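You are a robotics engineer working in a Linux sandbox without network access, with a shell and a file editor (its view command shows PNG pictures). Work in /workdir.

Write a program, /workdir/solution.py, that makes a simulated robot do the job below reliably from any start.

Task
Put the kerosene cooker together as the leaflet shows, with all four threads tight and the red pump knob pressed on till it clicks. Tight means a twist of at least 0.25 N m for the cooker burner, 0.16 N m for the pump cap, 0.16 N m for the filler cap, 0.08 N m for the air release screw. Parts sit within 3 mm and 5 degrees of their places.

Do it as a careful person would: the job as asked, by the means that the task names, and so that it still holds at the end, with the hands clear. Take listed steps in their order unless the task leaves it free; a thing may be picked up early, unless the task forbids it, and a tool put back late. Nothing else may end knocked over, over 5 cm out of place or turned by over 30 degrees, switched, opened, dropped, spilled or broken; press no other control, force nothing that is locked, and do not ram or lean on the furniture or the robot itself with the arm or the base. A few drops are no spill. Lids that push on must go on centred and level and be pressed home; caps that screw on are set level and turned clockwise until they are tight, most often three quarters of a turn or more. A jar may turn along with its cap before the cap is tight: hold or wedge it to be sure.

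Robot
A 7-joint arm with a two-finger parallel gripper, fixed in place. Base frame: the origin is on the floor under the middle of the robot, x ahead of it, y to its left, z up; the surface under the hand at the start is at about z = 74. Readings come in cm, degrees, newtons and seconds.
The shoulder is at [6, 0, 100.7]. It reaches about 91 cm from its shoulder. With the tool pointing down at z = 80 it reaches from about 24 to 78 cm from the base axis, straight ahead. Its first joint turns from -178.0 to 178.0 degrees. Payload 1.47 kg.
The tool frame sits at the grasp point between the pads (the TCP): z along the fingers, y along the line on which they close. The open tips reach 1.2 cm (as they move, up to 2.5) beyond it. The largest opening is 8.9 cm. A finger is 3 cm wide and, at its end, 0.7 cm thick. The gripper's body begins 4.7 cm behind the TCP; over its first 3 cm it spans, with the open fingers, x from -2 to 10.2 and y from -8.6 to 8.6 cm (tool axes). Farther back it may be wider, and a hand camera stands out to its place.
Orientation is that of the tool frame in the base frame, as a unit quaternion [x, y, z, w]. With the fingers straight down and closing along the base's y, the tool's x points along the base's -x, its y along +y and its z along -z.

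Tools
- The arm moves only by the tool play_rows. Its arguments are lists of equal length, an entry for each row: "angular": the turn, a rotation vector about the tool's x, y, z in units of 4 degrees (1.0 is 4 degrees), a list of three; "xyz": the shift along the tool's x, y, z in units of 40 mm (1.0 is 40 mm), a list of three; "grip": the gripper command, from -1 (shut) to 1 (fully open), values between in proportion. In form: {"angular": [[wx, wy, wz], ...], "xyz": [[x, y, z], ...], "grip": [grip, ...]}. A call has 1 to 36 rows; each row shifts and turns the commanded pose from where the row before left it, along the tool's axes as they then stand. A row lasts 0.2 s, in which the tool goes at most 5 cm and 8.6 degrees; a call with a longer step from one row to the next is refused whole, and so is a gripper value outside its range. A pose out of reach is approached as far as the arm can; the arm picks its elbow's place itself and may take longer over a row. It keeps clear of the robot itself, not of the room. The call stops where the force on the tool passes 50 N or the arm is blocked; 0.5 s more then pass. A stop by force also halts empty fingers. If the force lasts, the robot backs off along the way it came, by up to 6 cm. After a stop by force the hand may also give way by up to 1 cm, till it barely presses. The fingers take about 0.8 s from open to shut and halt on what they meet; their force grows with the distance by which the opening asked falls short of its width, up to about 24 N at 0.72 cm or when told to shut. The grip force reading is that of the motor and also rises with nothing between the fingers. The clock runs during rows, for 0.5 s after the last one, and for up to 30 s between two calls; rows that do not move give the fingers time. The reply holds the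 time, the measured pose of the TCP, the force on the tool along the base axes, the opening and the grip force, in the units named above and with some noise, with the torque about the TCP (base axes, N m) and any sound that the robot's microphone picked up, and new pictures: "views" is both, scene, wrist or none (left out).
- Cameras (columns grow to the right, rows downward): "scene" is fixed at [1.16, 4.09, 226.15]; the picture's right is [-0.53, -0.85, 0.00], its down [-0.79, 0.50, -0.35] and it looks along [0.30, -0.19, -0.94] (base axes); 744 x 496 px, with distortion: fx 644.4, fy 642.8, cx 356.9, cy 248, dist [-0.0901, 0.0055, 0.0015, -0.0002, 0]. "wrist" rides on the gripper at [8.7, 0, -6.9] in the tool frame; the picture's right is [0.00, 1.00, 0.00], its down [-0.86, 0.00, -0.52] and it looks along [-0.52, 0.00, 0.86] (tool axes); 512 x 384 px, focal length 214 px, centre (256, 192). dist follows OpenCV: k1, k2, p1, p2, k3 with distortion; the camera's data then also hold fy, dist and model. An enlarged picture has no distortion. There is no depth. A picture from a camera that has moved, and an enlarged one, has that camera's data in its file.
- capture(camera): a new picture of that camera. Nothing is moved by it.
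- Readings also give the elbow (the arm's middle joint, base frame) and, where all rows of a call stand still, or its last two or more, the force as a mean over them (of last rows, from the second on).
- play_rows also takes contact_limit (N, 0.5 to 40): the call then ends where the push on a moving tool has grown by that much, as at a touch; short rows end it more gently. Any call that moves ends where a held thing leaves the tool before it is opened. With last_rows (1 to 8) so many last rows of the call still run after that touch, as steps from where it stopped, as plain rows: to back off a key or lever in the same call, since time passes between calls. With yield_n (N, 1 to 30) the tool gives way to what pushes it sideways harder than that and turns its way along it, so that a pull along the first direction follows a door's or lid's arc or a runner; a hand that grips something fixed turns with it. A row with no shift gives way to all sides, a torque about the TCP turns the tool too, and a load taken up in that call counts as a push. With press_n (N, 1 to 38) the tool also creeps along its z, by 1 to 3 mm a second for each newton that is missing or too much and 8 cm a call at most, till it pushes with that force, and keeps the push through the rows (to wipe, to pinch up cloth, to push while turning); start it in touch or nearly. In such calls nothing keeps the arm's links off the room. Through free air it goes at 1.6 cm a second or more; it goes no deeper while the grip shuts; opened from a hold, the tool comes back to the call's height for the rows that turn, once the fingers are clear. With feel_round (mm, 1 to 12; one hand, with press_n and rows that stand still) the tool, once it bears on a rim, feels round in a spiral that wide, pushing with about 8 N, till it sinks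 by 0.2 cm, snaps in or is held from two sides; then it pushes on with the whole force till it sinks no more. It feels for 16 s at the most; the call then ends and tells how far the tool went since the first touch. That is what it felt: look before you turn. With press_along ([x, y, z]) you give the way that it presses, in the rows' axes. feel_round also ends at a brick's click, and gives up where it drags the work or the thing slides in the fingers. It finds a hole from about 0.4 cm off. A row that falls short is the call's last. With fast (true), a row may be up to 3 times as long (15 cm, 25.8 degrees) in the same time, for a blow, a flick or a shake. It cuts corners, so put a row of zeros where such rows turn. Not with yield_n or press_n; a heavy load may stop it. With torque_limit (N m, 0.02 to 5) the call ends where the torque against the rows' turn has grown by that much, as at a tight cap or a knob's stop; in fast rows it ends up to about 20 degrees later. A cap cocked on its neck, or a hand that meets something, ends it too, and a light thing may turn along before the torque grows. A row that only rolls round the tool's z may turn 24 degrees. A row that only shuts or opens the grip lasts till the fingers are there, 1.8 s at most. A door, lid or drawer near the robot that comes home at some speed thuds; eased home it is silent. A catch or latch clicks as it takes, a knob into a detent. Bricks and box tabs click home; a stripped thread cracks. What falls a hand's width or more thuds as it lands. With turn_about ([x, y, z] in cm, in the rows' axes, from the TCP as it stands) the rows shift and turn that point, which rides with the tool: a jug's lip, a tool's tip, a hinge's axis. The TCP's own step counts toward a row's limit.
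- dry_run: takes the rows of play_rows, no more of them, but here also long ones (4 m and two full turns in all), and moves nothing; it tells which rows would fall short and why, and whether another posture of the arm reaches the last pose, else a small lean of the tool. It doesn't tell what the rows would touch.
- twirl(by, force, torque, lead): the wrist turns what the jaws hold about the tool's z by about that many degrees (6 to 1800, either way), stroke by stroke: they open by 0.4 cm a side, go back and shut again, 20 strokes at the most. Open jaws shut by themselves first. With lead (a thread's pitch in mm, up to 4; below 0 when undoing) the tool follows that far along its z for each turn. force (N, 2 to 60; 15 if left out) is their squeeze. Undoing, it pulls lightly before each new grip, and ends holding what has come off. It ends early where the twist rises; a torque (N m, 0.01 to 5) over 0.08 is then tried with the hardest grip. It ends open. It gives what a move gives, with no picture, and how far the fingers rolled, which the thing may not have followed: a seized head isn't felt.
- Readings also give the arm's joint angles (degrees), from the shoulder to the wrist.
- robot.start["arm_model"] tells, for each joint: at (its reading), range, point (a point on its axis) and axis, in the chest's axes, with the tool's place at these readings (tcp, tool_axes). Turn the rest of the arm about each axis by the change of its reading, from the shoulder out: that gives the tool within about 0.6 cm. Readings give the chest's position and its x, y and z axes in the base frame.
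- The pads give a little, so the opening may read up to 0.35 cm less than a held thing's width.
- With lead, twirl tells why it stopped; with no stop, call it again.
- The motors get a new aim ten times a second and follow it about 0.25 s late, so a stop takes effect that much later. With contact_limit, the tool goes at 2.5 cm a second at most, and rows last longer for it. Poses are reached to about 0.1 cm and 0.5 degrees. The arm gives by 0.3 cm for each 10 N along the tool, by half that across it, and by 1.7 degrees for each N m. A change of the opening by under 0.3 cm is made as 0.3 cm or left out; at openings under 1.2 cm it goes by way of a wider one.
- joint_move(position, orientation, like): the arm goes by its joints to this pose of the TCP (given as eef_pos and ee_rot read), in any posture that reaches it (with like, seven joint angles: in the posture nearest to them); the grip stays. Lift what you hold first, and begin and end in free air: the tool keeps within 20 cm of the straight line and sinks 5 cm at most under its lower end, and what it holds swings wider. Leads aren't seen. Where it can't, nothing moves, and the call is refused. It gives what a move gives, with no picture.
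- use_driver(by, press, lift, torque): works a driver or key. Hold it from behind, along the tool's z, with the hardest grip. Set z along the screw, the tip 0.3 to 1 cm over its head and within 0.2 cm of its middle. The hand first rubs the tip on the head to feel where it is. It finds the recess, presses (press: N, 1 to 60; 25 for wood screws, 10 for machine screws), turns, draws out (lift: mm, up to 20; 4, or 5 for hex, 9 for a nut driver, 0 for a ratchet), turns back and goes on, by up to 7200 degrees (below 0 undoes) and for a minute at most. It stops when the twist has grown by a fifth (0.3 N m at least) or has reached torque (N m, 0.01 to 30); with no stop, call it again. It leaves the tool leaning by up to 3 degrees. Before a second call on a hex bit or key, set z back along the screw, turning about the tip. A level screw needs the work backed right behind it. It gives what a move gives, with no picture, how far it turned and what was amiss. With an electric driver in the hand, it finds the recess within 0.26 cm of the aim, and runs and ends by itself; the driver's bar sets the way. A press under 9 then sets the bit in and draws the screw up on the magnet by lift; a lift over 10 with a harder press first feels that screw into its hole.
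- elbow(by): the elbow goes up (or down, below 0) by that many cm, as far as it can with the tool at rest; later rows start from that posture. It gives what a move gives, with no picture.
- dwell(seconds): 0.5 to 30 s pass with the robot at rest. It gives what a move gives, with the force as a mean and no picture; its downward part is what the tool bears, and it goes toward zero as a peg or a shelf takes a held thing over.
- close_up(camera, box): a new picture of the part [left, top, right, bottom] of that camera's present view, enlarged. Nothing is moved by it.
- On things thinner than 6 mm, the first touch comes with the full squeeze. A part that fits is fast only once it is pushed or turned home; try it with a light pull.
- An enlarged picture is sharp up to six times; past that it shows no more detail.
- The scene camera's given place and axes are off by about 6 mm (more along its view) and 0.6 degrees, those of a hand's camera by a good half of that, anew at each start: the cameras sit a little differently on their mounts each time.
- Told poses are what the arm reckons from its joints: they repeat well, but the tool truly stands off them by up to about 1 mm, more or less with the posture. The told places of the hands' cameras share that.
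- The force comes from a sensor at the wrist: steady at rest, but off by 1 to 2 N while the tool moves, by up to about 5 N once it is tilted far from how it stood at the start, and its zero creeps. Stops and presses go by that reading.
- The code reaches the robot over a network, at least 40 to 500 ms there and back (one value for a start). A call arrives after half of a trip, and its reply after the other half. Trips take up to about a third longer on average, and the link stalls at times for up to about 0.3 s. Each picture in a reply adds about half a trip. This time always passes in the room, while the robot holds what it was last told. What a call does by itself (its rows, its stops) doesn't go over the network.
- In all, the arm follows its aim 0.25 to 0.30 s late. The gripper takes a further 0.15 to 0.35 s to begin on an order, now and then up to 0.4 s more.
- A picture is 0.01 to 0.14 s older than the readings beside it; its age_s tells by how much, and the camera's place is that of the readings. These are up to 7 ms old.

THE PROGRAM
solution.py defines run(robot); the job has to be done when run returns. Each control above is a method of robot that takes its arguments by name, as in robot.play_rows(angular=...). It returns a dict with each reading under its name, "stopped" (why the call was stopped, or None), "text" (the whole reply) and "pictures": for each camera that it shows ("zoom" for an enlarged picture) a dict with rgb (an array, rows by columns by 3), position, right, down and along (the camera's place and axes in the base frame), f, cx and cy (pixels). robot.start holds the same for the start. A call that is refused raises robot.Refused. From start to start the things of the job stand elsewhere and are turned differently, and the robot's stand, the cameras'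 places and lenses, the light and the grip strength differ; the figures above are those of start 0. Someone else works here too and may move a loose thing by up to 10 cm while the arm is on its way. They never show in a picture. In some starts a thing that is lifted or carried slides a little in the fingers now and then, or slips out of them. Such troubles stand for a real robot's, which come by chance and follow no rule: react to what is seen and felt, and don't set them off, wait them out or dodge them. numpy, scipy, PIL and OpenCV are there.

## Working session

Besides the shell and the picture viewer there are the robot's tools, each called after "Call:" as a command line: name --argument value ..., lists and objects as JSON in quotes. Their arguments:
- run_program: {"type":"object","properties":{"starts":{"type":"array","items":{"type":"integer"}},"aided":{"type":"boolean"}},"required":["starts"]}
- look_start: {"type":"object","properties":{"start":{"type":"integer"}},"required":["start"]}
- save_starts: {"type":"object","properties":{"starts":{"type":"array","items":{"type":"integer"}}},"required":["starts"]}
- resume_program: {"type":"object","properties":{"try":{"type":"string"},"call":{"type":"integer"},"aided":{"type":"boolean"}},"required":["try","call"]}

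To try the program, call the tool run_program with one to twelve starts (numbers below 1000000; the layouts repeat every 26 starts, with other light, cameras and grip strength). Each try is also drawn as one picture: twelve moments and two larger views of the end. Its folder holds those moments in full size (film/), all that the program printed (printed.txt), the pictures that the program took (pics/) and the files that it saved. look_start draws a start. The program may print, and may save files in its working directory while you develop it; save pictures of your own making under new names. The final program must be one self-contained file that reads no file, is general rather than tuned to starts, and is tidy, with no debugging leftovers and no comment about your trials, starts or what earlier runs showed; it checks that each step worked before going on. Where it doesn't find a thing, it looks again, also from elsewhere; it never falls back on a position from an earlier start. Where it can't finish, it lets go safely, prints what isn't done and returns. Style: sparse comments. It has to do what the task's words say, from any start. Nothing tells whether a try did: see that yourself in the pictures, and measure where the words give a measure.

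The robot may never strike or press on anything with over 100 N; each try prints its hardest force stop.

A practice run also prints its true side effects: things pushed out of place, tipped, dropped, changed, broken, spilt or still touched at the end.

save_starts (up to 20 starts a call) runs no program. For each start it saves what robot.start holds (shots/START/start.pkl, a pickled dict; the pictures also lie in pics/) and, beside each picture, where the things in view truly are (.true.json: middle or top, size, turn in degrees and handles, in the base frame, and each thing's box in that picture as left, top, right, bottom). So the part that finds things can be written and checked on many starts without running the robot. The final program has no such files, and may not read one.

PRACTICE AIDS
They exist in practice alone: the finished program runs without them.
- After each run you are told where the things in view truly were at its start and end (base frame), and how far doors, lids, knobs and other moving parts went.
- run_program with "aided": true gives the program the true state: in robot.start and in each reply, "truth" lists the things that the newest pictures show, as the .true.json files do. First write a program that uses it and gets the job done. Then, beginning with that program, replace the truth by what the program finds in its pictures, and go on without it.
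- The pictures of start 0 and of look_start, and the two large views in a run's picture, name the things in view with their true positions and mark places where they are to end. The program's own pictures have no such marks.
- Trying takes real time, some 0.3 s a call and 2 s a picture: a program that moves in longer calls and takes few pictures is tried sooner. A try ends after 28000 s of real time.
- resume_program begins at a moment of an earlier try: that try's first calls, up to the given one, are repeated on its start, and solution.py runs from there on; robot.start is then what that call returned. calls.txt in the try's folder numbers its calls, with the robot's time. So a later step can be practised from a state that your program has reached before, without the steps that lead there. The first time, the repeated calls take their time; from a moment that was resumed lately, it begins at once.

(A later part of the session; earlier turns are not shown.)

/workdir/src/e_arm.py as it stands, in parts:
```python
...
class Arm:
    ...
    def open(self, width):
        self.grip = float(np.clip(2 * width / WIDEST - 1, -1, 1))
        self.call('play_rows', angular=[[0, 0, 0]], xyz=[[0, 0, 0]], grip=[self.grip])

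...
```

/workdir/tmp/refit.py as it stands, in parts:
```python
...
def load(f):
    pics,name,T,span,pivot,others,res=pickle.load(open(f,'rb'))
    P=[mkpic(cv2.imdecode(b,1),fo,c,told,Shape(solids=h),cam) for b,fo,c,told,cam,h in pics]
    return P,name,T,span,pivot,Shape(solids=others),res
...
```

```bash
cd /workdir && cat src/h_job.py; cat tmp/devlib.py
```

```text
# ---------------------------------------------------------------- the job

class Lost(Trouble):
    """A thing is not where it was."""

    def __init__(self, name):
        super().__init__(f'the {name} is not where it was')
        self.name = name


class Job(Scene):
    def prepare(self):
        survey = self.sweep()
        if self.note(survey, ['body']):
            self.seek(['body'])
        self.calibrate()
        for picture, _ in survey.views:
            picture.camera = picture.told @ twist(self.arm.mount)
        self.inland = survey.table_top()
        missing = [name for name in self.note(survey, list(LOOKS)[1:]) if name != 'leaflet']
        if missing:
            self.seek(missing)
        self.draw_near()

    def draw_near(self):
        """Slides the body a little towards the arm if an upright hand would not reach the tank's threads."""
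        arm, body = self.arm, self.where['body']
        bearing, far = max((arm.polar(body @ pose([*s, 0]))[:2] for s in (VALVE, PUMP)), key=lambda p: p[1])
        if far < 68.5:
            return
        others = self.scenery('body')
        rim = apply(body, lines([(-8.6, -8.6, 0.5), (22.3, -9.7, 0.5), (22.3, 9.7, 0.5), (-8.6, 8.6, 0.5)], 1, True)[:, :3])
        shift = max((turn('z', bearing + aside) @ [-min(far - 66.5, 3.8), 0, 0] for aside in (0, 15, -15, 30, -30)),
                    key=lambda s: round(min(others.distance(rim + s).min(), 0.5), 1))
        _, take = self.best_tool([body @ RISER.tool(side, 0) for side in RISER.sides], 4, others, 7)
        arm.open(RISER.width + 1.6)
        self.travel(raised(take, 7))
        take = pose([*self.find_mark('stud') - body[:2, 3], 0]) @ take
        self.close_on(take, RISER.width, 'body')
        arm.move(pose(shift) @ take, 0.2)
        arm.open(RISER.width + 1.6)
        self.place('body', arm.pose @ inverse(take) @ self.where['body'])
        arm.rise(6)

    # ---- taking hold and letting go

    def check(self, part, span):
        """Looks closely at a part that is about to be taken."""
        T = self.where[part.name]
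        spin = {PAN_SUPPORT: 2, AIR_SCREW: 8}.get(part.shape, 0) * span
        match = self.sight(part.shape, T, [span, span, 0, 0, 0, spin], part.name)
        if match.score < 0.38:
            raise Lost(self.carrier.get(part.name, part.name))
        self.where[part.name] = match.pose
        return match.pose

    def close_on(self, take, width, name):
        arm = self.arm
        arm.settle(take)
        arm.move(take, 0.3, contact_limit=6)
        if arm.pose[2, 3] > take[2, 3] + 0.3:
            raise Lost(name)
        arm.open(0)
        if abs(arm.opening - width) > 0.4:
            arm.open(max(width, arm.opening) + 1.6)
            raise Lost(name)

    def pick(self, part, grip, take):
        arm = self.arm
        tool = inverse(self.where[part.name]) @ take
        clear = apply(self.where[part.name], part.shape.edges[:, :3])[:, 2].max() - (take @ [0, 0, 2.5, 1])[2]
        arm.open(grip.width + 1.6)
        self.travel(raised(take, max(7, clear + 2)))
        arm.move(raised(self.check(part, 1.2) @ tool, clear + 1))
        self.close_on(self.check(part, 0.4) @ tool, grip.width, self.carrier.get(part.name, part.name))
        self.load = part, inverse(arm.pose) @ self.where[part.name]
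        self.carrier.pop(part.name, None)
        arm.rise(5, 1.0)
        self.in_hand()

    def still_held(self):
        self.arm.rest()
        if self.arm.opening < 0.2:
            part = self.load[0]
            self.where[part.name], self.load = self.held_pose(), None
            raise Lost(part.name)

    def in_hand(self):
        """Looks at how the part sits between the fingers."""
        arm, part = self.arm, self.load[0]
        self.still_held()
        pad, T = arm.pose @ pose([0, 0, finger_tip(arm.opening) - 0.7]), self.held_pose()
        match = self.sight(part.shape, T, [0.12, 0.1, 0, 0, 0, 0], part.name, pivot=pad)
        slid = locate(match.pictures, part.shape, T, [0.8, 0.08, 1.2, 0, 12, 0], pad, match.others)
        if slid.score > max(match.score + 0.08, 0.4):
            match = slid
        self.load = part, inverse(arm.pose) @ match.pose

    def release(self):
        part = self.load[0]
        self.where[part.name], self.load = self.held_pose(), None
        self.arm.open(self.arm.opening + 1.2)

    # ---- setting parts in their places

    def find_mark(self, mark):
        """Where a fitting of the body, or a part on it, truly stands."""
        if mark in MARKS:
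            shape, (x, y, _) = MARKS[mark]
            T, owner = self.where['body'] @ pose([x, y, 0]), 'body'
        else:
            shape, T, owner = SPIGOT if mark in LEGS else SHAPES[mark], self.where[mark], mark
        match = self.sight(shape, T, [1, 1, 0, 0, 0, 0], owner)
        if match.score < 0.38:
            raise Lost('body')
        if owner in ('body', 'burner'):
            self.place('body', pose(match.pose[:3, 3] - T[:3, 3]) @ self.where['body'])
        return match.pose[:2, 3]

    def aim(self, part):
        """Looks at what the part goes on, and gives its seat as each of those marks places it."""
        if part.marks is not LEGS:
            spots = [self.find_mark(mark) for mark in part.marks]
            seat = self.where['body'] @ part.seat
            return [pose([*spot, seat[2, 3]], seat[:3, :3]) for spot in spots]
        pairs = []
        for leg in LEGS:
            with contextlib.suppress(Lost):
                pairs.append(((self.where['body'] @ PART[leg].seat)[:2, 3], self.find_mark(leg)))
        if len(pairs) < 2:
            raise Lost('body')
        was, now = np.array(pairs).transpose(1, 0, 2)
        angle = np.angle(np.vdot((was - was.mean(0)) @ [1, 1j], (now - now.mean(0)) @ [1, 1j]), True)
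        return [pose([*now.mean(0), 0], turn('z', angle)) @ pose([*-was.mean(0), 0]) @ self.where['body'] @ part.seat]

    def goal_for(self, seat):
        """The tool's pose that stands the held part on the seat, turned as little as may be."""
        T = self.held_pose()
        R = Rotation.align_vectors([UP], [T[:3, 2]])[0].as_matrix() @ T[:3, :3]
        if self.load[0].shape is PAN_SUPPORT:
            R = seat[:3, :3] @ turn('z', 90 * round(heading((seat[:3, :3].T @ R)[:, 0]) / 90))
        return pose(seat[:3, 3], R) @ inverse(self.load[1])

    def put_on(self, part):
        """Lowers the held part on to its seat, and lets go once it has sunk as far as it should."""
        arm = self.arm
        _, put = self.plan_put(part, inverse(self.load[1]), arm.opening, self.where['body'] @ part.seat, part.symmetry)
        if put is None:
            raise Trouble(f'the seat of the {part.name} is out of reach')
        above = raised(put, part.entry + np.clip(2.2 + 1.6 * part.radius, 4.5, 7))
        self.travel(above)
        for attempt in range(3):
            self.in_hand()
            seats = self.aim(part)
            goals = [raised(self.goal_for(seat), part.loose) for seat in seats]
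            for goal, height in zip(goals, (part.entry - part.loose + 0.6, 1.5)):
                if goal is goals[0]:
                    arm.move(raised(goal, height))
                elif arm.move(raised(goals[0], height), 0.15, contact_limit=5):
                    break
                arm.settle(goal, self.load[1][:3, 3])
            else:
                arm.move(raised(arm.pose, goal[2, 3] - 0.6 - arm.pose[2, 3]), 0.15, contact_limit=5)
            self.still_held()
            if attempt and arm.pose[2, 3] - goal[2, 3] > 0.25:
                arm.press(8, feel_round=3)
                self.still_held()
            if -0.4 < arm.pose[2, 3] - goal[2, 3] < 0.25:
                self.release()
                self.where[part.name] = pose(raised(seats[-1], part.loose)[:3, 3],
                                             turn('z', heading(self.where[part.name][:3, 0])))
                self.carrier[part.name] = 'body'
                return
            arm.rise(above[2, 3] - arm.pose[2, 3], 0.7)
        raise Lost('body')

    def tighten(self, part):
        """Turns it clockwise, stroke by stroke, until the wrist feels more than the twist asked."""
        arm, thread, T = self.arm, part.thread, self.where[part.name]
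        grip, wide, enough = thread.grip or part.grip, part.grip.width + 1.2, 1.25 * thread.twist + 0.04
        bearing = arm.polar(T)[0]
        first = (heading(T[:3, 0]) - bearing + 30) % 180 - 30 if thread.grip else thread.stroke / 2
        start = pose(T[:3, 3]) @ grip.tool(bearing + first, 0)
        arm.open(wide)
        arm.move(raised(pose(T[:3, 3]) @ grip.tool(hand_angles(arm.pose)[0], 0), 0), 0.3)
        arm.roll(arm.present()[3] - first, 24)
        arm.settle(start)
        for _ in range(int(1.5 * 360 * thread.depth / thread.pitch / thread.stroke) + 3):
            zero = arm.state['moment'][2]
            arm.open(0)
            if abs(arm.opening - grip.width) > 0.4:
                break
            stroke = arm.present()[3] + thread.stroke / 2
            if arm.roll(stroke, 15, thread.pitch * stroke / 360, torque_limit=enough):
                for _ in range(6):
                    arm.roll(1.5, 0.5)
                    if arm.state['moment'][2] - zero > enough:
                        yaw = hand_angles(arm.pose)[0]
                        arm.open(wide)
                        self.where[part.name] = pose(raised(T, -thread.depth)[:3, 3], turn('z', yaw))
                        return
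            arm.open(wide)
            arm.roll(arm.present()[3] - thread.stroke / 2 if not thread.grip else -180, 24)
        arm.open(wide)
        raise Lost(part.name)

    def press_home(self, part):
        """Presses on its top with the shut fingers until it clicks."""
        arm, T = self.arm, self.where[part.name]
        top = pose(T[:3, 3] + (part.height + finger_tip(0)) * UP, hand_axes(hand_angles(arm.pose)[0]))
        arm.rise(top[2, 3] + 1 - arm.pose[2, 3], 1.0)
        arm.open(0)
        arm.move(raised(top, 0.8))
        arm.settle(top)
        arm.move(raised(top, -0.6), 0.15, contact_limit=4)
        for force in (20, 30, 38):
            if re.search('heard:.*(snap|click)', arm.press(force)['text']):
                arm.rise(1.5, 0.3)
                arm.open(part.grip.width + 1.2)
                self.where[part.name] = raised(T, -part.snap)
                return
        raise Trouble(f'the {part.name} did not click')

    def confirm(self, part):
        """Draws back, and looks whether the part sits in its place."""
        self.arm.rise(6)
        spin = {PAN_SUPPORT: 1.5, AIR_SCREW: 8}.get(part.shape, 0)
        match = self.sight(part.shape, self.where[part.name], [0.6, 0.6, 0, 0, 0, spin], part.name)
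        if match.score < 0.38 or np.hypot(*match.x[:2]) > 0.4:
            raise Lost(part.name)

    # ---- the air screw lies on its side

    def flip_spot(self, part):
        """A free place where the lying screw can be stood up."""
        arm, scenery, spots = self.arm, self.scenery(part.name), []
        for bearing, distance in itertools.product(range(-140, 141, 4), (46, 50, 54)):
            x, y, _ = arm.from_polar(bearing, distance, 0, 0, 0)[:3, 3]
            if self.inland[tuple(np.round(([x, y] - CELLS[0, 0]) / CELL).astype(int))] > 6:
                T = standing(x, y, bearing - 90) @ SCREW_LYING
                spots.append((min(4, self.flip_room(T, scenery)) - apart(T, self.where[part.name]) / 100, T))
        return max(spots, key=lambda spot: spot[0])[1]

    def flip_poses(self, T):
        """The tool's poses from taking the screw that lies at T to setting it upright there."""
        take = T @ WING_FLIP.tool(90, WING_FLIP.leans[0])
        middle = pose(apply(T, [0, 0, 1.3]), take[:3, :3])
        return [middle @ pose(R=turn('y', -a)) @ inverse(middle) @ take for a in np.linspace(0, FLIP, 17)]

    def flip_room(self, T, scenery):
        poses = self.flip_poses(T)
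        poses = [raised(G, h) for G in poses[::4] for h in (0.5, 5)]
        if abs(self.arm.polar(poses[0])[3]) > 12 or min(self.arm.slack(G) for G in poses) < 1:
            return -np.inf
        return self.room(poses, hand_balls(4.6), scenery).min()

    def lay(self, part, grip, spot):
        """Takes a part to another place on the table."""
        self.pick(part, grip, self.plan(part, grip, spot, 360))
        self.travel(raised(spot @ inverse(self.load[1]), 5))
        self.in_hand()
        put = spot @ inverse(self.load[1])
        self.arm.move(raised(put, 0.7))
        self.arm.move(raised(put, -0.5), 0.15, contact_limit=4)
        self.release()
        self.where[part.name] = spot
        self.arm.rise(6)

    def stand_up(self, part):
        arm = self.arm
        if self.flip_room(self.where[part.name], self.scenery(part.name)) < 2:
            self.lay(part, WING_ENDS, self.flip_spot(part))
        self.pick(part, WING_FLIP, self.flip_poses(self.where[part.name])[0])
        poses = [raised(G, 5) for G in self.flip_poses(self.where[part.name])]
        arm.follow(poses)
        arm.move(raised(poses[-1], -3.5))
        arm.move(raised(poses[-1], -5), 0.1, contact_limit=3)
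        foot = self.held_pose()
        self.release()
        arm.rise(6, 1.0)
        self.where[part.name] = standing(foot[0, 3], foot[1, 3], heading(foot[:3, 0]))

    # ---- the steps

    def fit(self, part):
        if not self.load and self.carrier.get(part.name) != 'body':
            if tilt(self.where[part.name]) > 45:
                self.stand_up(part)
            self.pick(part, part.grip, self.plan(part, part.grip, self.where['body'] @ part.seat, part.symmetry))
        if self.load:
            self.put_on(part)
        if part.thread:
            self.tighten(part)
        if part.snap:
            self.press_home(part)
        self.confirm(part)

    def recover(self, part, trouble):
        """Draws back, and looks for what was missed."""
        self.arm.rise(max(0.1, min(8, TABLE + 30 - self.arm.pose[2, 3])), 1.0)
        try:
            if self.load:
                self.still_held()
        except Lost as lost:
            trouble = lost
        if isinstance(trouble, Lost):
            self.carrier.pop(trouble.name, None)
            self.seek([trouble.name])

    def do(self, part):
        trouble = None
        for _ in range(5):
            try:
                if trouble:
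                    self.recover(part, trouble)
                return self.fit(part)
            except Trouble as new:
                print(f'{part.name}: {new}')
                trouble = new
        raise trouble


def run(robot):
    job = Job(Arm(robot))
    job.prepare()
    for part in PARTS:
        job.do(part)
    job.arm.rise(10)

# ======== dev only
import pickle, os, time, traceback
LOG=open('log.txt','w'); COUNT=[0]; NCALL=[0]
def fmt(x): return np.round(x,2).tolist() if isinstance(x,np.ndarray) else round(float(x),2) if isinstance(x,(float,np.floating)) else x
def log(*a): print(*[fmt(x) for x in a],file=LOG,flush=True)
class Counted:
    def __init__(s,r): s.r=r; s.start=r.start; s.Refused=r.Refused
    def __getattr__(s,n):
        def f(**k):
            NCALL[0]+=1
            return getattr(s.r,n)(**k)
        return f
_init=Arm.__init__
def init(self,robot): _init(self,Counted(robot))
Arm.__init__=init
_call=Arm.call
SKIP=('clock','eef_pos','ee_rot','wrist_force','moment','opening','finger_force','joint angles','elbow','chest position','chest axes',"joints allow a turn about the tool's z of",'mean force')
def call(self,name,**k):
    r=_call(self,name,**k)
    extra=[l[:46] if l.startswith('stopped in row') and 'as much as was asked' in l else l for l in r['text'].split('\n') if l.split(':')[0] not in SKIP]
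    log('    .',NCALL[0],f"{r['clock']}s",name.replace('play_',''),len(k.get('xyz',[])) or '',{a:b for a,b in k.items() if a not in('xyz','angular','grip','position','orientation','like','seconds','press_along')} or '',r['eef_pos'],'F',r.get('mean force',r['wrist_force']),'M',r['moment'],'o',r['opening'],r['finger_force'],['q']+[round(x) for x in r['joint angles']] if len(k.get('xyz',[]))>8 and len(k)==3 or name in('joint_move','twirl') else '',extra or '')
    return r
Arm.call=call
_locate=locate
def locate(pictures,shape,T,span,pivot=None,others=Shape()):
    m=_locate(pictures,shape,T,span,pivot,others); COUNT[0]+=1
    name=[k for k,v in {**SHAPES,**{a:b[0] for a,b in MARKS.items()},'spigot':SPIGOT}.items() if v is shape] or ['?']
    log('  fit',COUNT[0],name[0],'score',m.score,'n',m.count,'x',m.x[m.span>0],'at',m.pose[:3,3])
    for j,p in enumerate(pictures[:4]):
        im=p.rgb[:,:,::-1].copy()
        for u in p.project(apply(m.pose,p.outline(shape,m.pose,others)[:,:3])): cv2.circle(im,tuple(np.round(u).astype(int)),1,(255,255,0),-1)
        cv2.imwrite(f'f{COUNT[0]:03d}_{j}_{name[0].replace(" ","")}.jpg',im)
    pickle.dump(([(cv2.imencode('.png',p.rgb)[1],p.f,p.centre,p.told,p.camera,p.hand.solids) for p in pictures],name[0],T,span,pivot,others.solids,m.pose),open(f'f{COUNT[0]:03d}.pkl','wb'))
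    return m
def save(job,tag):
    a={k:v for k,v in job.arm.__dict__.items() if k not in('robot','state')}; j={k:v for k,v in job.__dict__.items() if k!='arm'}
    j['load']=j['load'] and (j['load'][0].name,j['load'][1]); a['lens']=dict(a['lens'])
    pickle.dump((a,j,NCALL[0]),open(f's{NCALL[0]:04d}.pkl','wb')); log('## saved',tag,NCALL[0])
def restore(robot,path):
    a,j,NCALL[0]=pickle.load(open(path,'rb')); arm=Arm.__new__(Arm); arm.__dict__.update(a); arm.robot=Counted(robot); arm.state=robot.start
    job=Job(arm); job.__dict__.update(j); job.load=job.load and (PART[job.load[0]],job.load[1]); return job
def logged(cls,name,show=lambda a,r:''):
    f=getattr(cls,name)
    def g(self,*a,**k):
        t=time.process_time(); r=f(self,*a,**k); log('--',name,*[getattr(x,'name',x) for x in a if isinstance(x,(Part,str,list))],show(self,r),f'{time.process_time()-t:.1f}cpu'); return r
    setattr(cls,name,g)
logged(Scene,'plan',lambda s,r:fmt(np.round(s.arm.polar(r))))
logged(Scene,'calibrate',lambda s,r:(fmt(s.arm.mount),fmt(s.where['body'][:2,3]),fmt(heading(s.where['body'][:3,0]))))
logged(Scene,'note',lambda s,r:('missing',r,{k:fmt(np.round(T[:2,3],1)) for k,T in s.where.items()}))

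_do=Job.do
def do(self,part):
    log('==',part.name); _do(self,part); save(self,'done '+part.name)
Job.do=do
_prep=Job.prepare
def prep(self): _prep(self); save(self,'prepared')
Job.prepare=prep
_rec=Job.recover
def rec(self,part,trouble): log('!! TROUBLE',part.name,trouble); save(self,'trouble'); _rec(self,part,trouble)
Job.recover=rec
_run=run
def run(robot):
    try: _run(robot)
    except Exception: log(traceback.format_exc()); print(traceback.format_exc()[-300:])
    log('cpu',time.process_time())
```

View /workdir/start0/pics/000_scene.png

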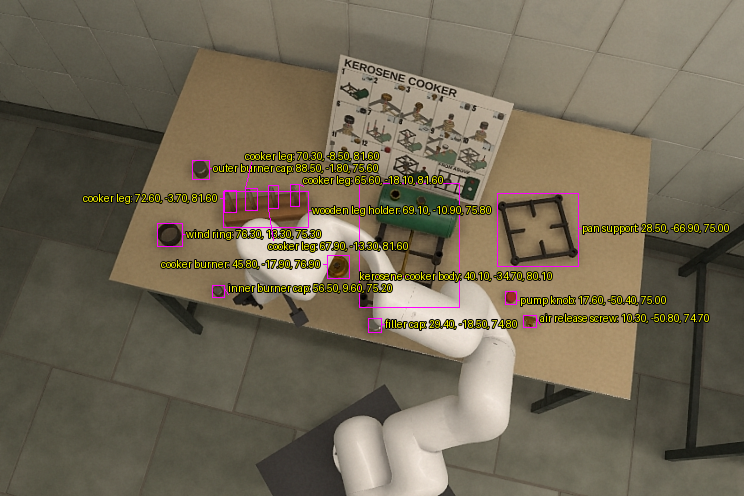

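```bash
cd /workdir && ls runs runs/018_start59 | head -80; cat tmp/L; cat tmp/refit.py; cat tmp/off.py | head -60; python3 - <<'E'
import json
d=json.load(open('shots/0/pics/000_scene.true.json'))
print(type(d)); 
for t in (d if isinstance(d,list) else d.get('things',d)): print(str(t)[:260])
E
```

```text
runs:
002_start1
004_start1
005_start1
006_start4
007_start4
008_start4
009_start4
010_start27
010_start33
011_start26
011_start32
011_start39
011_start45
011_start47
011_start50
012_start4
013_start4
014_start4
015_start4
016_start4
017_start4
018_start53
018_start59
018_start72

runs/018_start59:
calls.txt
f001.pkl
f001_0_spiritcup.jpg
f002.pkl
f002_0_spiritcup.jpg
f003.pkl
f003_0_spiritcup.jpg
f004.pkl
f004_0_spiritcup.jpg
f005.pkl
f005_0_spiritcup.jpg
f006.pkl
f006_0_spiritcup.jpg
f007.pkl
f007_0_stud.jpg
f008.pkl
f008_0_spiritcup.jpg
f009.pkl
f009_0_spiritcup.jpg
f010.pkl
f010_0_stud.jpg
f011.pkl
f011_0_spiritcup.jpg
f012.pkl
f012_0_spiritcup.jpg
f013.pkl
f013_0_stud.jpg
f014.pkl
f014_0_spiritcup.jpg
f015.pkl
f015_0_spiritcup.jpg
f016.pkl
f016_0_stud.jpg
f017.pkl
f017_0_spiritcup.jpg
f018.pkl
f018_0_spiritcup.jpg
f019.pkl
f019_0_stud.jpg
film
film.png
log.txt
pics
printed.txt
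s0100.pkl
s0118.pkl
s0173.pkl
s0229.pkl
s0285.pkl
solution.py
#!/bin/sh
grep -v "^    \. .* dwell\|^    \. .* rows [0-9]*  \[\|joint_move" $1/log.txt | cut -c1-${2:-230}
exec(open('/workdir/tmp/off.py').read())
ALL={**SHAPES,**{a:b[0] for a,b in MARKS.items()},'spigot':SPIGOT}
def load(f):
    pics,name,T,span,pivot,others,res=pickle.load(open(f,'rb'))
    P=[mkpic(cv2.imdecode(b,1),fo,c,told,Shape(solids=h),cam) for b,fo,c,told,cam,h in pics]
    return P,name,T,span,pivot,Shape(solids=others),res
if __name__=='__main__':
  for f in sys.argv[1:]:
    P,name,T,span,pivot,others,res=load(f); t=time.time()
    m=locate(P,ALL[name],T,span,pivot,others)
    print(f[5:],name,round(m.score,2),np.round(m.x[m.span>0],2),'moved',np.round(m.pose[:3,3]-res[:3,3],2),round(time.time()-t,2))
import pickle,time,glob,sys,os
os.chdir('/workdir')
exec(''.join(open(f).read() for f in sorted(glob.glob('src/[a-z]_*.py'))))
sys.path.insert(0,'tmp'); from vis import sheet
TRUE = {'spirit cup':'spirit cup','cooker burner':'burner','inner burner cap':'inner cap','outer burner cap':'outer cap','wind ring':'wind ring','pan support':'pan support','air release screw':'air screw','filler cap':'filler cap','pump plunger':'plunger','pump cap':'pump cap','pump knob':'knob','kerosene cooker body':'body'}
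def true_where(truth):
    w={}; n=0
    for t in truth:
        T=standing(*t['centre'][:2],t['yaw']); name=TRUE.get(t['name'])
        if t['name']=='cooker leg': n+=1; w[f'leg {n}']=raised(T,.6)
        elif t['name']=='leaflet': w['leaflet']=T@pose(R=turn('z',90))@pose([-7.4,0,0])
        elif name=='body': w[name]=T@pose([-6.78,.14,0])
        elif name=='plunger': w[name]=raised(T,.6); w['block']=T
        elif name=='air screw': w[name]=T@SCREW_LYING
        elif name: w[name]=T
    if n==4:
        L=[w[f'leg {i}'] for i in (1,2,3,4)]; w['holder']=pose(np.r_[np.mean([l[:2,3] for l in L],0),TABLE],L[0][:3,:3])
    return w
def mkpic(rgb,f,centre,told,hand,camera=None):
    p=Picture(dict(rgb=rgb,f=f,cx=centre[0]+.5,cy=centre[1]+.5,position=told[:3,3],right=told[:3,0],down=told[:3,1],along=told[:3,2]),hand=hand)
    if camera is not None: p.camera=camera
    return p
def draw(im,p,shape,T,others=Shape(),c=(255,255,0)):
    for u in p.project(apply(T,p.outline(shape,T,others)[:,:3])): cv2.circle(im,tuple(np.round(u).astype(int)),1,c,-1)
    return im
<class 'dict'>
{'name': 'kerosene cooker body', 'centre': [40.1, -34.7, 80.1], 'size': [30.9, 19.4, 12.2], 'yaw': -46.0, 'tilt': 0, 'foot_top_z': [74.0, 86.2], 'box': [359, 183, 459, 307]}
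{'name': 'spirit cup', 'centre': [58.6, -2.3, 74.7], 'size': [5.4, 5.4, 1.4], 'yaw': 133.0, 'tilt': 0, 'foot_top_z': [74.0, 75.4]}
{'name': 'inner burner cap', 'centre': [56.5, 9.6, 75.2], 'size': [2.4, 2.4, 2.5], 'yaw': 145.0, 'tilt': 0, 'foot_top_z': [74.0, 76.5], 'box': [212, 285, 224, 297]}
{'name': 'outer burner cap', 'centre': [88.5, -1.8, 75.6], 'size': [3.8, 3.8, 3.2], 'yaw': 103.0, 'tilt': 0, 'foot_top_z': [74.0, 77.2], 'box': [192, 160, 209, 179]}
{'name': 'wind ring', 'centre': [76.3, 13.3, 75.3], 'size': [5.6, 5.5, 2.6], 'yaw': 55.0, 'tilt': 0, 'foot_top_z': [74.0, 76.6], 'box': [157, 223, 182, 246]}
{'name': 'cooker leg', 'centre': [72.6, -3.7, 81.6], 'size': [1.2, 1.2, 14.1], 'yaw': -116.0, 'tilt': 0, 'foot_top_z': [74.6, 88.7], 'box': [224, 190, 236, 212]}
{'name': 'cooker leg', 'centre': [70.3, -8.5, 81.6], 'size': [1.2, 1.2, 14.1], 'yaw': -116.0, 'tilt': 0, 'foot_top_z': [74.6, 88.7], 'box': [245, 188, 257, 210]}
{'name': 'cooker leg', 'centre': [67.9, -13.3, 81.6], 'size': [1.2, 1.2, 14.1], 'yaw': -116.0, 'tilt': 0, 'foot_top_z': [74.6, 88.7], 'box': [268, 185, 278, 208]}
{'name': 'cooker leg', 'centre': [65.6, -18.1, 81.6], 'size': [1.2, 1.2, 14.1], 'yaw': -116.0, 'tilt': 0, 'foot_top_z': [74.6, 88.7], 'box': [290, 184, 299, 206]}
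{'name': 'pan support', 'centre': [28.5, -66.9, 75.0], 'size': [17.2, 17.1, 2.0], 'yaw': 156.0, 'tilt': 0, 'foot_top_z': [74.0, 76.0], 'box': [497, 193, 578, 266]}
{'name': 'cooker burner', 'centre': [45.8, -17.9, 76.9], 'size': [5.8, 5.8, 5.8], 'yaw': 29.0, 'tilt': 0, 'foot_top_z': [74.0, 79.8], 'box': [327, 255, 349, 278]}
{'name': 'pump knob', 'centre': [17.6, -50.4, 75.0], 'size': [2.6, 2.6, 1.9], 'yaw': -27.0, 'tilt': 0, 'foot_top_z': [74.0, 75.9], 'box': [505, 291, 516, 304]}
{'name': 'filler cap', 'centre': [29.4, -18.5, 74.8], 'size': [3.2, 3.2, 1.6], 'yaw': -126.0, 'tilt': 0, 'foot_top_z': [74.0, 75.6], 'box': [368, 318, 381, 332]}
{'name': 'air release screw', 'centre': [10.3, -50.8, 74.7], 'size': [3.0, 1.7, 2.6], 'yaw': 44.0, 'tilt': 112, 'foot_top_z': [73.4, 76.0], 'box': [523, 315, 536, 327]}
{'name': 'wooden leg holder', 'centre': [69.1, -10.9, 75.8], 'size': [21.0, 6.0, 3.6], 'yaw': -116.0, 'tilt': 0, 'foot_top_z': [74.0, 77.6], 'box': [223, 191, 308, 227]}
```

```bash
cd /workdir && tmp/L runs/018_start72 200 | grep -v torque_limit | head -150
```

```text
-- note ['body'] ('missing', [], {'body': [47.5, 31.0]}) 9.4cpu
-- calibrate ([0.13, -0.05, -0.77, -0.21, 0.31, -0.37], [47.73, 30.72], 41.76) 5.0cpu
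-- note ['leaflet', 'holder', 'block', 'pan support', 'knob', 'burner', 'spirit cup', 'pump cap', 'air screw', 'wind ring', 'outer cap', 'filler cap', 'inner cap'] ('missing', [], {'body': [47.7, 30.7
  fit 1 stud score 0.66 n 66 x [0.02, -0.01] at [47.75, 30.7, 74.0]
    . 69 105.6s rows 24 {'contact_limit': 6} [47.79, 30.75, 80.42] F [-0.1, -0.2, 0.2] M [0.02, -0.02, 0.0] o 3.87 0.1  
## saved prepared 73
== spirit cup
-- plan spirit cup [53.0, 62.0, 76.0, 52.0, 0.0] 0.1cpu
  fit 2 spirit cup score 0.75 n 162 x [0.03, 0.01] at [43.37, 49.57, 74.0]
  fit 3 spirit cup score 0.7 n 162 x [0.03, -0.02] at [43.4, 49.55, 74.0]
    . 81 126.6s rows 9 {'contact_limit': 6} [43.39, 49.59, 76.42] F [-0.3, -0.2, 0.0] M [0.03, -0.05, 0.0] o 7.05 0.0  
  fit 4 spirit cup score 0.6 n 156 x [-0.01, -0.0] at [43.42, 49.51, 78.98]
  fit 5 spirit cup score 0.61 n 156 x [0.01, -0.0, -0.04, 0.79] at [43.41, 49.55, 79.02]
!! TROUBLE spirit cup stopped on the way (stopped in row 4: the held thing left the tool; the commanded pose is now the measured one)
## saved trouble 86
-- note ['spirit cup'] ('missing', [], {'body': [45.6, 29.4], 'leaflet': [61.0, -15.3], 'leg 1': [34.9, 58.4], 'leg 2': [29.9, 60.2], 'leg 3': [24.9, 62.1], 'leg 4': [19.9, 63.9], 'holder': [27.4, 61.
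-- plan spirit cup [53.0, 62.0, 76.0, 52.0, 0.0] 0.1cpu
  fit 6 spirit cup score 0.75 n 162 x [0.02, -0.01] at [43.32, 49.73, 74.0]
  fit 7 spirit cup score 0.69 n 162 x [0.0, 0.01] at [43.33, 49.74, 74.0]
    . 112 165.1s rows 9 {'contact_limit': 6} [43.35, 49.72, 76.48] F [-0.2, -0.4, 0.1] M [0.05, -0.05, 0.0] o 7.05 0.1  
  fit 8 spirit cup score 0.59 n 156 x [-0.03, -0.01] at [43.32, 49.74, 78.97]
  fit 9 spirit cup score 0.6 n 156 x [-0.04, -0.01, -0.01, 0.86] at [43.32, 49.75, 78.98]
  fit 10 spirit cup score 0.65 n 156 x [0.01, 0.0] at [45.58, 29.29, 87.52]
  fit 11 spirit cup score 0.64 n 156 x [-0.01, -0.0, 0.02, -0.43] at [45.56, 29.28, 87.5]
  fit 12 stud score 0.62 n 68 x [0.06, 0.09] at [45.66, 29.46, 74.13]
    . 123 184.2s rows 20 {'contact_limit': 5} [45.6, 29.42, 81.67] F [-0.8, -0.5, 0.6] M [0.01, -0.07, 0.0] o 5.28 27.5  ['stopped in row 20: the force on the tool chang']
  fit 13 spirit cup score 0.57 n 155 x [-0.03, 0.03] at [45.64, 29.48, 79.32]
## saved done spirit cup 128
== burner
-- plan burner [87.0, 53.0, 81.0, 3.0, 0.0] 0.1cpu
  fit 14 burner score 0.71 n 186 x [0.03, -0.04] at [8.91, 53.38, 74.0]
  fit 15 burner score 0.04 n 184 x [-0.28, 0.42] at [8.64, 53.8, 74.0]
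!! TROUBLE burner the burner is not where it was
## saved trouble 135
-- note ['burner'] ('missing', [], {'body': [45.7, 29.5], 'leaflet': [61.0, -15.3], 'leg 1': [34.9, 58.4], 'leg 2': [29.9, 60.2], 'leg 3': [24.9, 62.1], 'leg 4': [19.9, 63.9], 'holder': [27.4, 61.1], 
-- plan burner [81.0, 55.0, 81.0, 9.0, 0.0] 0.1cpu
  fit 16 burner score 0.73 n 187 x [0.01, -0.01] at [14.95, 54.18, 74.0]
  fit 17 burner score 0.69 n 184 x [0.02, -0.02] at [14.97, 54.17, 74.0]
    . 161 226.6s rows 9 {'contact_limit': 6} [14.91, 54.16, 80.73] F [-0.3, -0.2, 0.1] M [0.03, -0.06, 0.0] o 6.2 0.1  
  fit 18 burner score 0.66 n 163 x [-0.01, -0.07] at [14.9, 54.14, 79.05]
  fit 19 burner score 0.66 n 163 x [-0.03, -0.07, 0.02, -0.11] at [14.9, 54.11, 79.03]
  fit 20 burner score 0.64 n 163 x [-0.0, 0.0] at [45.47, 29.36, 87.8]
  fit 21 burner score 0.64 n 163 x [-0.0, 0.0, 0.0, -0.01] at [45.46, 29.36, 87.8]
  fit 22 stud score 0.5 n 24 x [0.02, -0.01] at [45.68, 29.45, 74.13]
    . 172 245.7s rows 14 {'contact_limit': 5} [45.58, 29.37, 86.9] F [-3.2, -1.4, 1.0] M [0.05, -0.01, -0.01] o 4.52 27.0  ['stopped in row 12: the force on the tool chang']
  fit 23 burner score 0.7 n 186 x [-0.19, -0.07] at [45.5, 29.37, 79.62]
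## saved done burner 211
== inner cap
-- plan inner cap [55.0, 48.0, 78.0, 5.0, 0.0] 0.1cpu
  fit 24 inner cap score 0.68 n 98 x [0.04, -0.05] at [33.41, 39.11, 74.0]
  fit 25 inner cap score 0.67 n 98 x [0.04, -0.0] at [33.45, 39.11, 74.0]
    . 219 337.6s rows 7 {'contact_limit': 6} [33.46, 39.18, 77.87] F [-0.2, -0.4, -0.3] M [0.07, -0.04, 0.0] o 4.0 0.1  
  fit 26 inner cap score 0.6 n 88 x [0.01, -0.06] at [33.38, 39.11, 79.01]
  fit 27 inner cap score 0.6 n 88 x [-0.03, -0.06, 0.04, -0.54] at [33.35, 39.06, 78.97]
  fit 28 inner cap score 0.54 n 86 x [0.23, 0.03] at [45.63, 29.45, 90.05]
  fit 29 inner cap score 0.57 n 89 x [-0.03, -0.0, 0.26, -0.66] at [45.4, 29.29, 89.79]
  fit 30 burner score 0.63 n 177 x [-0.06, -0.06] at [45.62, 29.39, 79.62]
    . 230 354.2s rows 17 {'contact_limit': 5} [45.55, 29.33, 88.25] F [1.1, 0.2, 0.5] M [0.05, -0.06, 0.0] o 2.37 27.4  ['stopped in row 15: the force on the tool chang']
  fit 31 inner cap score 0.72 n 98 x [-0.11, -0.07] at [45.51, 29.32, 84.22]
## saved done inner cap 235
== outer cap
-- plan outer cap [58.0, 40.0, 78.0, 2.0, 0.0] 0.1cpu
  fit 32 outer cap score 0.65 n 152 x [0.01, -0.07] at [27.04, 33.4, 74.0]
  fit 33 outer cap score 0.63 n 152 x [0.0, 0.0] at [27.04, 33.41, 74.0]
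    . 243 371.1s rows 10 {'contact_limit': 6} [27.1, 33.47, 77.88] F [-0.2, -0.4, -0.2] M [0.06, -0.04, 0.0] o 5.36 0.1  
  fit 34 outer cap score 0.63 n 147 x [-0.02, 0.01] at [26.99, 33.31, 79.0]
  fit 35 outer cap score 0.65 n 147 x [0.01, 0.01, -0.04, -0.16] at [27.01, 33.34, 79.04]
  fit 36 outer cap score 0.62 n 146 x [-0.0, -0.0] at [45.4, 29.4, 92.08]
  fit 37 outer cap score 0.64 n 146 x [0.03, 0.0, -0.04, -0.2] at [45.41, 29.41, 92.12]
  fit 38 burner score 0.67 n 166 x [-0.06, -0.04] at [45.57, 29.35, 79.62]
    . 254 391.3s rows 26 {'contact_limit': 5} [45.68, 29.41, 87.99] F [-0.6, -0.5, 0.4] M [0.06, -0.05, -0.01] o 3.76 27.7  ['stopped in row 26: the force on the tool chang']
  fit 39 outer cap score 0.64 n 152 x [0.06, 0.07] at [45.63, 29.42, 84.22]
## saved done outer cap 259
== wind ring
-- plan wind ring [67.0, 47.0, 77.0, -7.0, 0.0] 0.1cpu
  fit 40 wind ring score 0.76 n 158 x [0.04, -0.04] at [24.23, 43.45, 74.0]
  fit 41 wind ring score 0.72 n 158 x [-0.0, 0.04] at [24.23, 43.49, 74.0]
    . 274 416.2s rows 11 {'contact_limit': 6} [24.21, 43.44, 77.0] F [0.0, -0.4, -0.1] M [0.06, 0.0, 0.0] o 7.16 0.0  
  fit 42 wind ring score 0.62 n 154 x [-0.02, -0.02] at [24.13, 43.56, 79.0]
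  fit 43 wind ring score 0.62 n 154 x [0.01, -0.01, -0.03, 0.51] at [24.15, 43.59, 79.03]
  fit 44 wind ring score 0.62 n 154 x [0.02, -0.0] at [45.47, 29.16, 93.93]
  fit 45 wind ring score 0.63 n 154 x [0.03, 0.0, -0.03, 0.57] at [45.49, 29.18, 93.96]
  fit 46 burner score 0.63 n 116 x [0.0, -0.01] at [45.57, 29.34, 79.62]
    . 285 437.9s rows 32 {'contact_limit': 5} [45.53, 29.38, 86.8] F [0.0, -0.3, 0.4] M [0.05, -0.03, 0.0] o 5.49 27.0  ['stopped in row 31: the force on the tool chang']
  fit 47 wind ring score 0.62 n 151 x [0.03, 0.12] at [45.59, 29.46, 83.92]
## saved done wind ring 290
== leg 1
-- plan leg 1 [64.0, 65.0, 87.0, 6.0, -0.0] 0.1cpu
  fit 48 leg 1 score 0.73 n 93 x [0.05, -0.01] at [34.95, 58.37, 74.6]
  fit 49 leg 1 score 0.67 n 93 x [0.0, 0.01] at [34.95, 58.38, 74.6]
    . 300 459.0s rows 16 {'contact_limit': 6} [34.9, 58.39, 87.36] F [-0.1, -0.3, 0.1] M [0.05, -0.03, -0.01] o 2.79 0.0  
  fit 50 leg 1 score 0.58 n 110 x [-0.02, -0.05] at [34.96, 58.35, 79.59]
  fit 51 leg 1 score 0.59 n 110 x [-0.09, -0.05, 0.07, 0.24] at [34.95, 58.33, 79.52]
  fit 52 leg 1 score 0.68 n 112 x [0.0, -0.02] at [44.79, 18.8, 83.63]
  fit 53 leg 1 score 0.68 n 112 x [0.06, -0.01, -0.05, -0.38] at [44.77, 18.79, 83.68]
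  fit 54 socket 1 score 0.75 n 55 x [0.01, 0.04] at [44.92, 18.8, 74.03]
    . 318 489.0s rows 35 {'contact_limit': 5} [44.88, 18.8, 88.0] F [-0.6, -0.4, 0.7] M [0.06, 0.02, 0.0] o 1.2 27.9  ['stopped in row 34: the force on the tool chang']
  fit 55 leg 1 score 0.66 n 89 x [-0.07, -0.06] at [44.85, 18.74, 75.23]
## saved done leg 1 323
== leg 2
-- plan leg 2 [68.0, 65.0, 87.0, 1.0, -0.0] 0.1cpu
  fit 56 leg 1 score 0.75 n 93 x [0.08, -0.0] at [29.98, 60.22, 74.6]
  fit 57 leg 1 score 0.69 n 93 x [0.01, -0.01] at [29.99, 60.21, 74.6]
    . 335 512.6s rows 17 {'contact_limit': 6} [29.95, 60.21, 87.42] F [0.1, -0.5, 0.3] M [0.07, 0.01, 0.0] o 2.76 0.1  
  fit 58 leg 1 score 0.7 n 116 x [-0.02, -0.04] at [29.95, 60.12, 79.59]
  fit 59 leg 1 score 0.69 n 115 x [-0.0, -0.04, -0.02, -0.03] at [29.96, 60.14, 79.61]
  fit 60 leg 1 score 0.68 n 110 x [-0.0, -0.0] at [34.87, 30.03, 83.64]
  fit 61 leg 1 score 0.66 n 114 x [0.08, -0.0, -0.07, -0.29] at [34.89, 30.04, 83.71]
  fit 62 socket 1 score 0.75 n 55 x [0.03, 0.02] at [35.02, 30.05, 73.93]
    . 350 537.6s rows 35 {'contact_limit': 5} [35.02, 30.04, 88.05] F [-0.6, -0.9, 1.0] M [0.08, 0.01, 0.0] o 1.2 27.9  ['stopped in row 33: the force on the tool chang']
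  fit 63 leg 1 score 0.68 n 89 x [-0.07, -0.05] at [34.96, 30.01, 75.13]
## saved done leg 2 355
== leg 3
-- plan leg 3 [73.0, 65.0, 87.0, -3.0, -0.0] 0.1cpu
  fit 64 leg 1 score 0.76 n 93 x [0.04, 0.03] at [24.93, 62.09, 74.6]
  fit 65 leg 1 score 0.69 n 93 x [-0.02, -0.01] at [24.91, 62.08, 74.6]
    . 363 556.2s rows 17 {'contact_limit': 6} [24.92, 62.08, 87.48] F [0.2, -0.3, 0.1] M [0.05, 0.02, 0.0] o 2.76 0.1  
  fit 66 leg 1 score 0.72 n 110 x [-0.03, 0.0] at [24.8, 62.0, 79.55]
  fit 67 leg 1 score 0.73 n 110 x [0.02, 0.0, -0.04, -0.24] at [24.8, 62.0, 79.59]
  fit 68 leg 1 score 0.65 n 110 x [-0.0, 0.0] at [56.06, 28.69, 84.13]
  fit 69 leg 1 score 0.66 n 110 x [0.07, 0.0, -0.06, -0.34] at [56.06, 28.69, 84.2]
  fit 70 socket 1 score 0.71 n 55 x [0.1, -0.04] at [56.29, 28.71, 74.33]
    . 374 579.7s rows 35 {'contact_limit': 5} [56.28, 28.69, 88.08] F [-0.1, -0.5, 0.7] M [0.1, -0.03, 0.0] o 1.2 28.4  ['stopped in row 35: the force on the tool chang']
  fit 71 leg 1 score 0.58 n 89 x [0.04, -0.01] at [56.33, 28.69, 75.52]
## saved done leg 3 379
== leg 4
-- plan leg 4 [78.0, 65.0, 87.0, 7.0, 0.0] 0.1cpu
  fit 72 leg 1 score 0.76 n 93 x [0.05, 0.02] at [19.94, 63.92, 74.6]
  fit 73 leg 1 score 0.71 n 93 x [0.02, 0.0] at [19.96, 63.92, 74.6]
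    . 387 599.9s rows 17 {'contact_limit': 6} [19.98, 64.01, 87.42] F [0.2, -0.4, 0.1] M [0.06, 0.03, -0.01] o 2.76 0.1  
!! TROUBLE leg 4 the leg 4 is not where it was
## saved trouble 390
-- note ['leg 4'] ('missing', [], {'body': [45.7, 29.4], 'leaflet': [61.0, -15.3], 'leg 1': [45.1, 18.8], 'leg 2': [35.1, 30.0], 'leg 3': [56.3, 28.7], 'leg 4': [19.9, 63.9], 'holder': [27.4, 61.1], '
-- plan leg 4 [78.0, 65.0, 92.0, 7.0, 0.0] 0.1cpu
  fit 74 leg 1 score 0.22 n 116 x [-0.0, 0.11] at [19.92, 63.97, 79.6]
!! TROUBLE leg 4 the leg 4 is not where it was
## saved trouble 413
-- note ['leg 4'] ('missing', [], {'body': [45.7, 29.4], 'leaflet': [61.0, -15.3], 'leg 1': [45.1, 18.8], 'leg 2': [35.1, 30.0], 'leg 3': [56.3, 28.7], 'leg 4': [19.9, 63.9], 'holder': [27.4, 61.1], '
-- plan leg 4 [78.0, 65.0, 92.0, 7.0, 0.0] 0.1cpu
  fit 75 leg 1 score 0.24 n 116 x [0.02, 0.44] at [19.94, 64.29, 79.6]
!! TROUBLE leg 4 the leg 4 is not where it was
## saved trouble 436
-- note ['leg 4'] ('missing', [], {'body': [45.7, 29.4], 'leaflet': [61.0, -15.3], 'leg 1': [45.1, 18.8], 'leg 2': [35.1, 30.0], 'leg 3': [56.3, 28.7], 'leg 4': [19.9, 63.9], 'holder': [27.4, 61.1], '
-- plan leg 4 [78.0, 65.0, 92.0, 7.0, 0.0] 0.1cpu
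  fit 76 leg 1 score 0.24 n 116 x [0.01, 0.5] at [19.93, 64.36, 79.6]
!! TROUBLE leg 4 the leg 4 is not where it was
## saved trouble 459
-- note ['leg 4'] ('missing', [], {'body': [45.7, 29.4], 'leaflet': [61.0, -15.3], 'leg 1': [45.1, 18.8], 'leg 2': [35.1, 30.0], 'leg 3': [56.3, 28.7], 'leg 4': [19.9, 63.9], 'holder': [27.4, 61.1], '
-- plan leg 4 [78.0, 65.0, 92.0, 7.0, 0.0] 0.1cpu
  fit 77 leg 1 score 0.22 n 116 x [0.0, 0.51] at [19.92, 64.37, 79.6]
```

```bash
cd /workdir && grep -n -B6 -A4 "left the tool" runs/*/log.txt | cut -c1-260 | head -60; cat tmp/t3.py; cat tmp/st.py
```

```text
runs/018_start72/log.txt-39-    . 81 126.6s rows 9 {'contact_limit': 6} [43.39, 49.59, 76.42] F [-0.3, -0.2, 0.0] M [0.03, -0.05, 0.0] o 7.05 0.0  
runs/018_start72/log.txt-40-    . 82 128.6s rows 1  [43.39, 49.6, 76.45] F [-0.18, -0.22, 0.48] M [0.02, -0.01, 0.0] o 5.28 27.7  
runs/018_start72/log.txt-41-    . 83 130.2s rows 5  [43.42, 49.57, 81.42] F [-0.3, -0.2, -0.1] M [0.03, -0.05, -0.01] o 5.28 27.9  
runs/018_start72/log.txt-42-    . 84 131.3s dwell   [43.41, 49.57, 81.43] F [-0.26, -0.21, -0.03] M [0.04, -0.04, -0.01] o 5.28 27.4  
runs/018_start72/log.txt-43-  fit 4 spirit cup score 0.6 n 156 x [-0.01, -0.0] at [43.42, 49.51, 78.98]
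runs/018_start72/log.txt-44-  fit 5 spirit cup score 0.61 n 156 x [0.01, -0.0, -0.04, 0.79] at [43.41, 49.55, 79.02]
runs/018_start72/log.txt:45:    . 86 134.4s rows 13  [43.81, 48.09, 89.89] F [-0.2, -0.4, -0.3] M [0.06, -0.03, 0.0] o 0.0 7.8 ['q', 47, 31, 6, 86, -4, 63, -46] ['stopped in row 4: the held thing left the tool; the commanded pose is now the measured one']
runs/018_start72/log.txt:46:!! TROUBLE spirit cup stopped on the way (stopped in row 4: the held thing left the tool; the commanded pose is now the measured one)
runs/018_start72/log.txt-47-## saved trouble 86
runs/018_start72/log.txt-48-    . 87 136.7s rows 8  [43.77, 48.07, 97.86] F [0.1, -0.3, -0.2] M [0.05, 0.0, 0.0] o 0.0 21.4  
runs/018_start72/log.txt-49-    . 88 137.8s dwell   [43.78, 48.07, 97.87] F [0.08, -0.32, -0.04] M [0.05, 0.01, 0.0] o 0.0 21.2  
runs/018_start72/log.txt-50-    . 89 141.4s rows 15  [49.33, 38.69, 107.99] F [-0.1, -0.5, 0.2] M [0.06, 0.0, 0.01] o 0.0 21.2 ['q', 41, 4, 0, 100, 0, 56, 0] 
--
runs/018_start72/log.txt-366-  fit 72 leg 1 score 0.76 n 93 x [0.05, 0.02] at [19.94, 63.92, 74.6]
runs/018_start72/log.txt-367-    . 384 594.2s rows 1  [19.92, 63.98, 92.22] F [0.0, -0.5, -0.5] M [0.09, 0.0, -0.01] o 2.76 0.0  
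runs/018_start72/log.txt-368-    . 385 595.3s dwell   [19.93, 63.97, 92.22] F [-0.04, -0.54, 0.02] M [0.09, -0.01, 0.0] o 2.76 0.0  
runs/018_start72/log.txt-369-  fit 73 leg 1 score 0.71 n 93 x [0.02, 0.0] at [19.96, 63.92, 74.6]
runs/018_start72/log.txt-370-    . 387 599.9s rows 17 {'contact_limit': 6} [19.98, 64.01, 87.42] F [0.2, -0.4, 0.1] M [0.06, 0.03, -0.01] o 2.76 0.1  
runs/018_start72/log.txt-371-    . 388 601.4s rows 1  [19.98, 64.01, 87.41] F [0.25, -0.44, 0.11] M [0.06, 0.04, -0.01] o 1.2 27.9  
runs/018_start72/log.txt:372:    . 389 603.0s rows 5  [19.94, 63.95, 92.42] F [0.1, -0.5, -0.3] M [0.08, 0.0, -0.01] o 0.0 23.1  ['stopped in row 5: the held thing left the tool; the commanded pose is now the measured one']
runs/018_start72/log.txt-373-    . 390 604.1s dwell   [19.94, 63.95, 92.41] F [0.08, -0.55, -0.15] M [0.08, 0.01, -0.01] o 0.0 22.9  
runs/018_start72/log.txt-374-!! TROUBLE leg 4 the leg 4 is not where it was
runs/018_start72/log.txt-375-## saved trouble 390
runs/018_start72/log.txt-376-    . 391 606.3s rows 8  [19.93, 63.88, 100.37] F [0.0, -0.6, -0.4] M [0.08, 0.01, -0.01] o 0.0 23.1  
exec(open('/workdir/tmp/off.py').read())
GROUPS=[['body'],['leaflet'],['holder'],['block'],['pan support'],['knob'],['burner','spirit cup','pump cap','air screw'],['wind ring','outer cap','filler cap','inner cap']]
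for r in sys.argv[1:]:
    o,truth,b0=pickle.load(open(r+'/survey.pkl','rb')); W=true_where(truth); t0=time.time()
    S=Survey()
    for x in sorted(o,key=lambda x:abs(x['bearing']-b0)): S.add(mkpic(cv2.imdecode(x['png'],1),x['f'],x['centre'],x['told'],gripper(8.89).at(x['tool'])))
    P=[p for p,_ in S.views]
    if not os.path.exists(r+'/mount.npy'):
        pairs=[]
        for n in('burner','spirit cup','wind ring','outer cap','knob','pump cap','block'):
            for p in P:
                if p.frames(W[n][:3,3],30):
                    m=Match([p],LOOKS[n][0].shape,W[n],[1.3,1.3,0,0,0,0]).search(.12,.04); z=[0,0,LOOKS[n][0].shape.edges[:,2].max()]
                    if m.score>.45: pairs.append((p,apply(W[n],z),p.project(apply(m.pose,z))))
        def f(v):
            for p in P: p.camera=p.told@twist(v)
            return np.r_[np.concatenate([(p.project(X)-uv)/13 for p,X,uv in pairs]),.1*v]
        np.save(r+'/mount.npy',least_squares(f,np.zeros(6),loss='soft_l1',f_scale=.1).x)
    h=np.load(r+'/mount.npy'); t0=time.time()
    for p in P: p.camera=p.told@twist(h)
    where={}; out=[]
    for g in ALIKE:
      F=S.find(g,sum((LOOKS[n][0].shape.at(T) for n,T in where.items()),Shape()))
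      for name in g:
        T=F.get(name); L=LOOKS[name][0]
        if T is None: out.append(f'{name}: NONE !!!'); continue
        where[name]=T
        e=apart(T,W[name]) if name in W else -1
        ye=wrap(heading(T[:3,0])-heading(W[name][:3,0])) if name in W else 0
        sym=L.symmetry if L.symmetry>1 else 360 if L.span[5] else 0
        ye=(ye+sym/2)%sym-sym/2 if sym else 0
        if e>.25 or abs(ye)>2 or name=='leaflet': out.append(f"{name} {e:.1f} {ye:.0f}d {np.round(T[:2,3])} {heading(T[:3,0]):.0f}")
    print(r[-7:],f'{time.time()-t0:.0f}s','; '.join(out),flush=True)
    ims=[]
    for p,mk in S.views:
        im=p.rgb[:,:,::-1].copy()
        for n,T in where.items(): draw(im,p,LOOKS[n][0].shape,T)
        ims.append(im[:900])
    sheet(ims[:4],2,900,r+'/survey.png')
import pickle,json
exec(open('src/a_geometry.py').read()+open('src/b_things.py').read())
for n in range(26):
    d={}
    for c in('scene','wrist'):
        t=json.load(open(f'shots/{n}/pics/000_{c}.true.json')); t=t if isinstance(t,list) else t['things']
        for x in t: d[x['name']+(str(x['centre']) if x['name']=='cooker leg' else '')]=x
    s=pickle.load(open(f'shots/{n}/start.pkl','rb')); sh=np.array([6,0])
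    pol=lambda p:(round(np.hypot(*(p[:2]-sh))),round(heading(p[:2]-sh)))
    b=d.get('kerosene cooker body'); out=[n]
    if b:
        B=standing(*b['centre'][:2],b['yaw'])@pose([-6.78,.14,0]); out+=['stud',pol(B[:3,3]),'v/f/p',[pol(apply(B,[*q,0]))[0] for q in(VALVE,FILLER,PUMP)],'yaw',round(wrap(b['yaw']-heading(B[:2,3]-sh)))]
    a=d.get('air release screw')
    if a: out+=['screw',pol(np.array(a['centre'])),round(wrap(a['yaw']-heading(a['centre'][:2]-sh)))]
    P=[pol(np.array(x['centre'])) for k,x in d.items() if k!='leaflet']
    out+=['dist',min(p[0] for p in P),max(p[0] for p in P),'bear',min(p[1] for p in P),max(p[1] for p in P),'start',pol(np.array(s['eef_pos'])),round(s['eef_pos'][2]),len(d)]
    print(*out)
```

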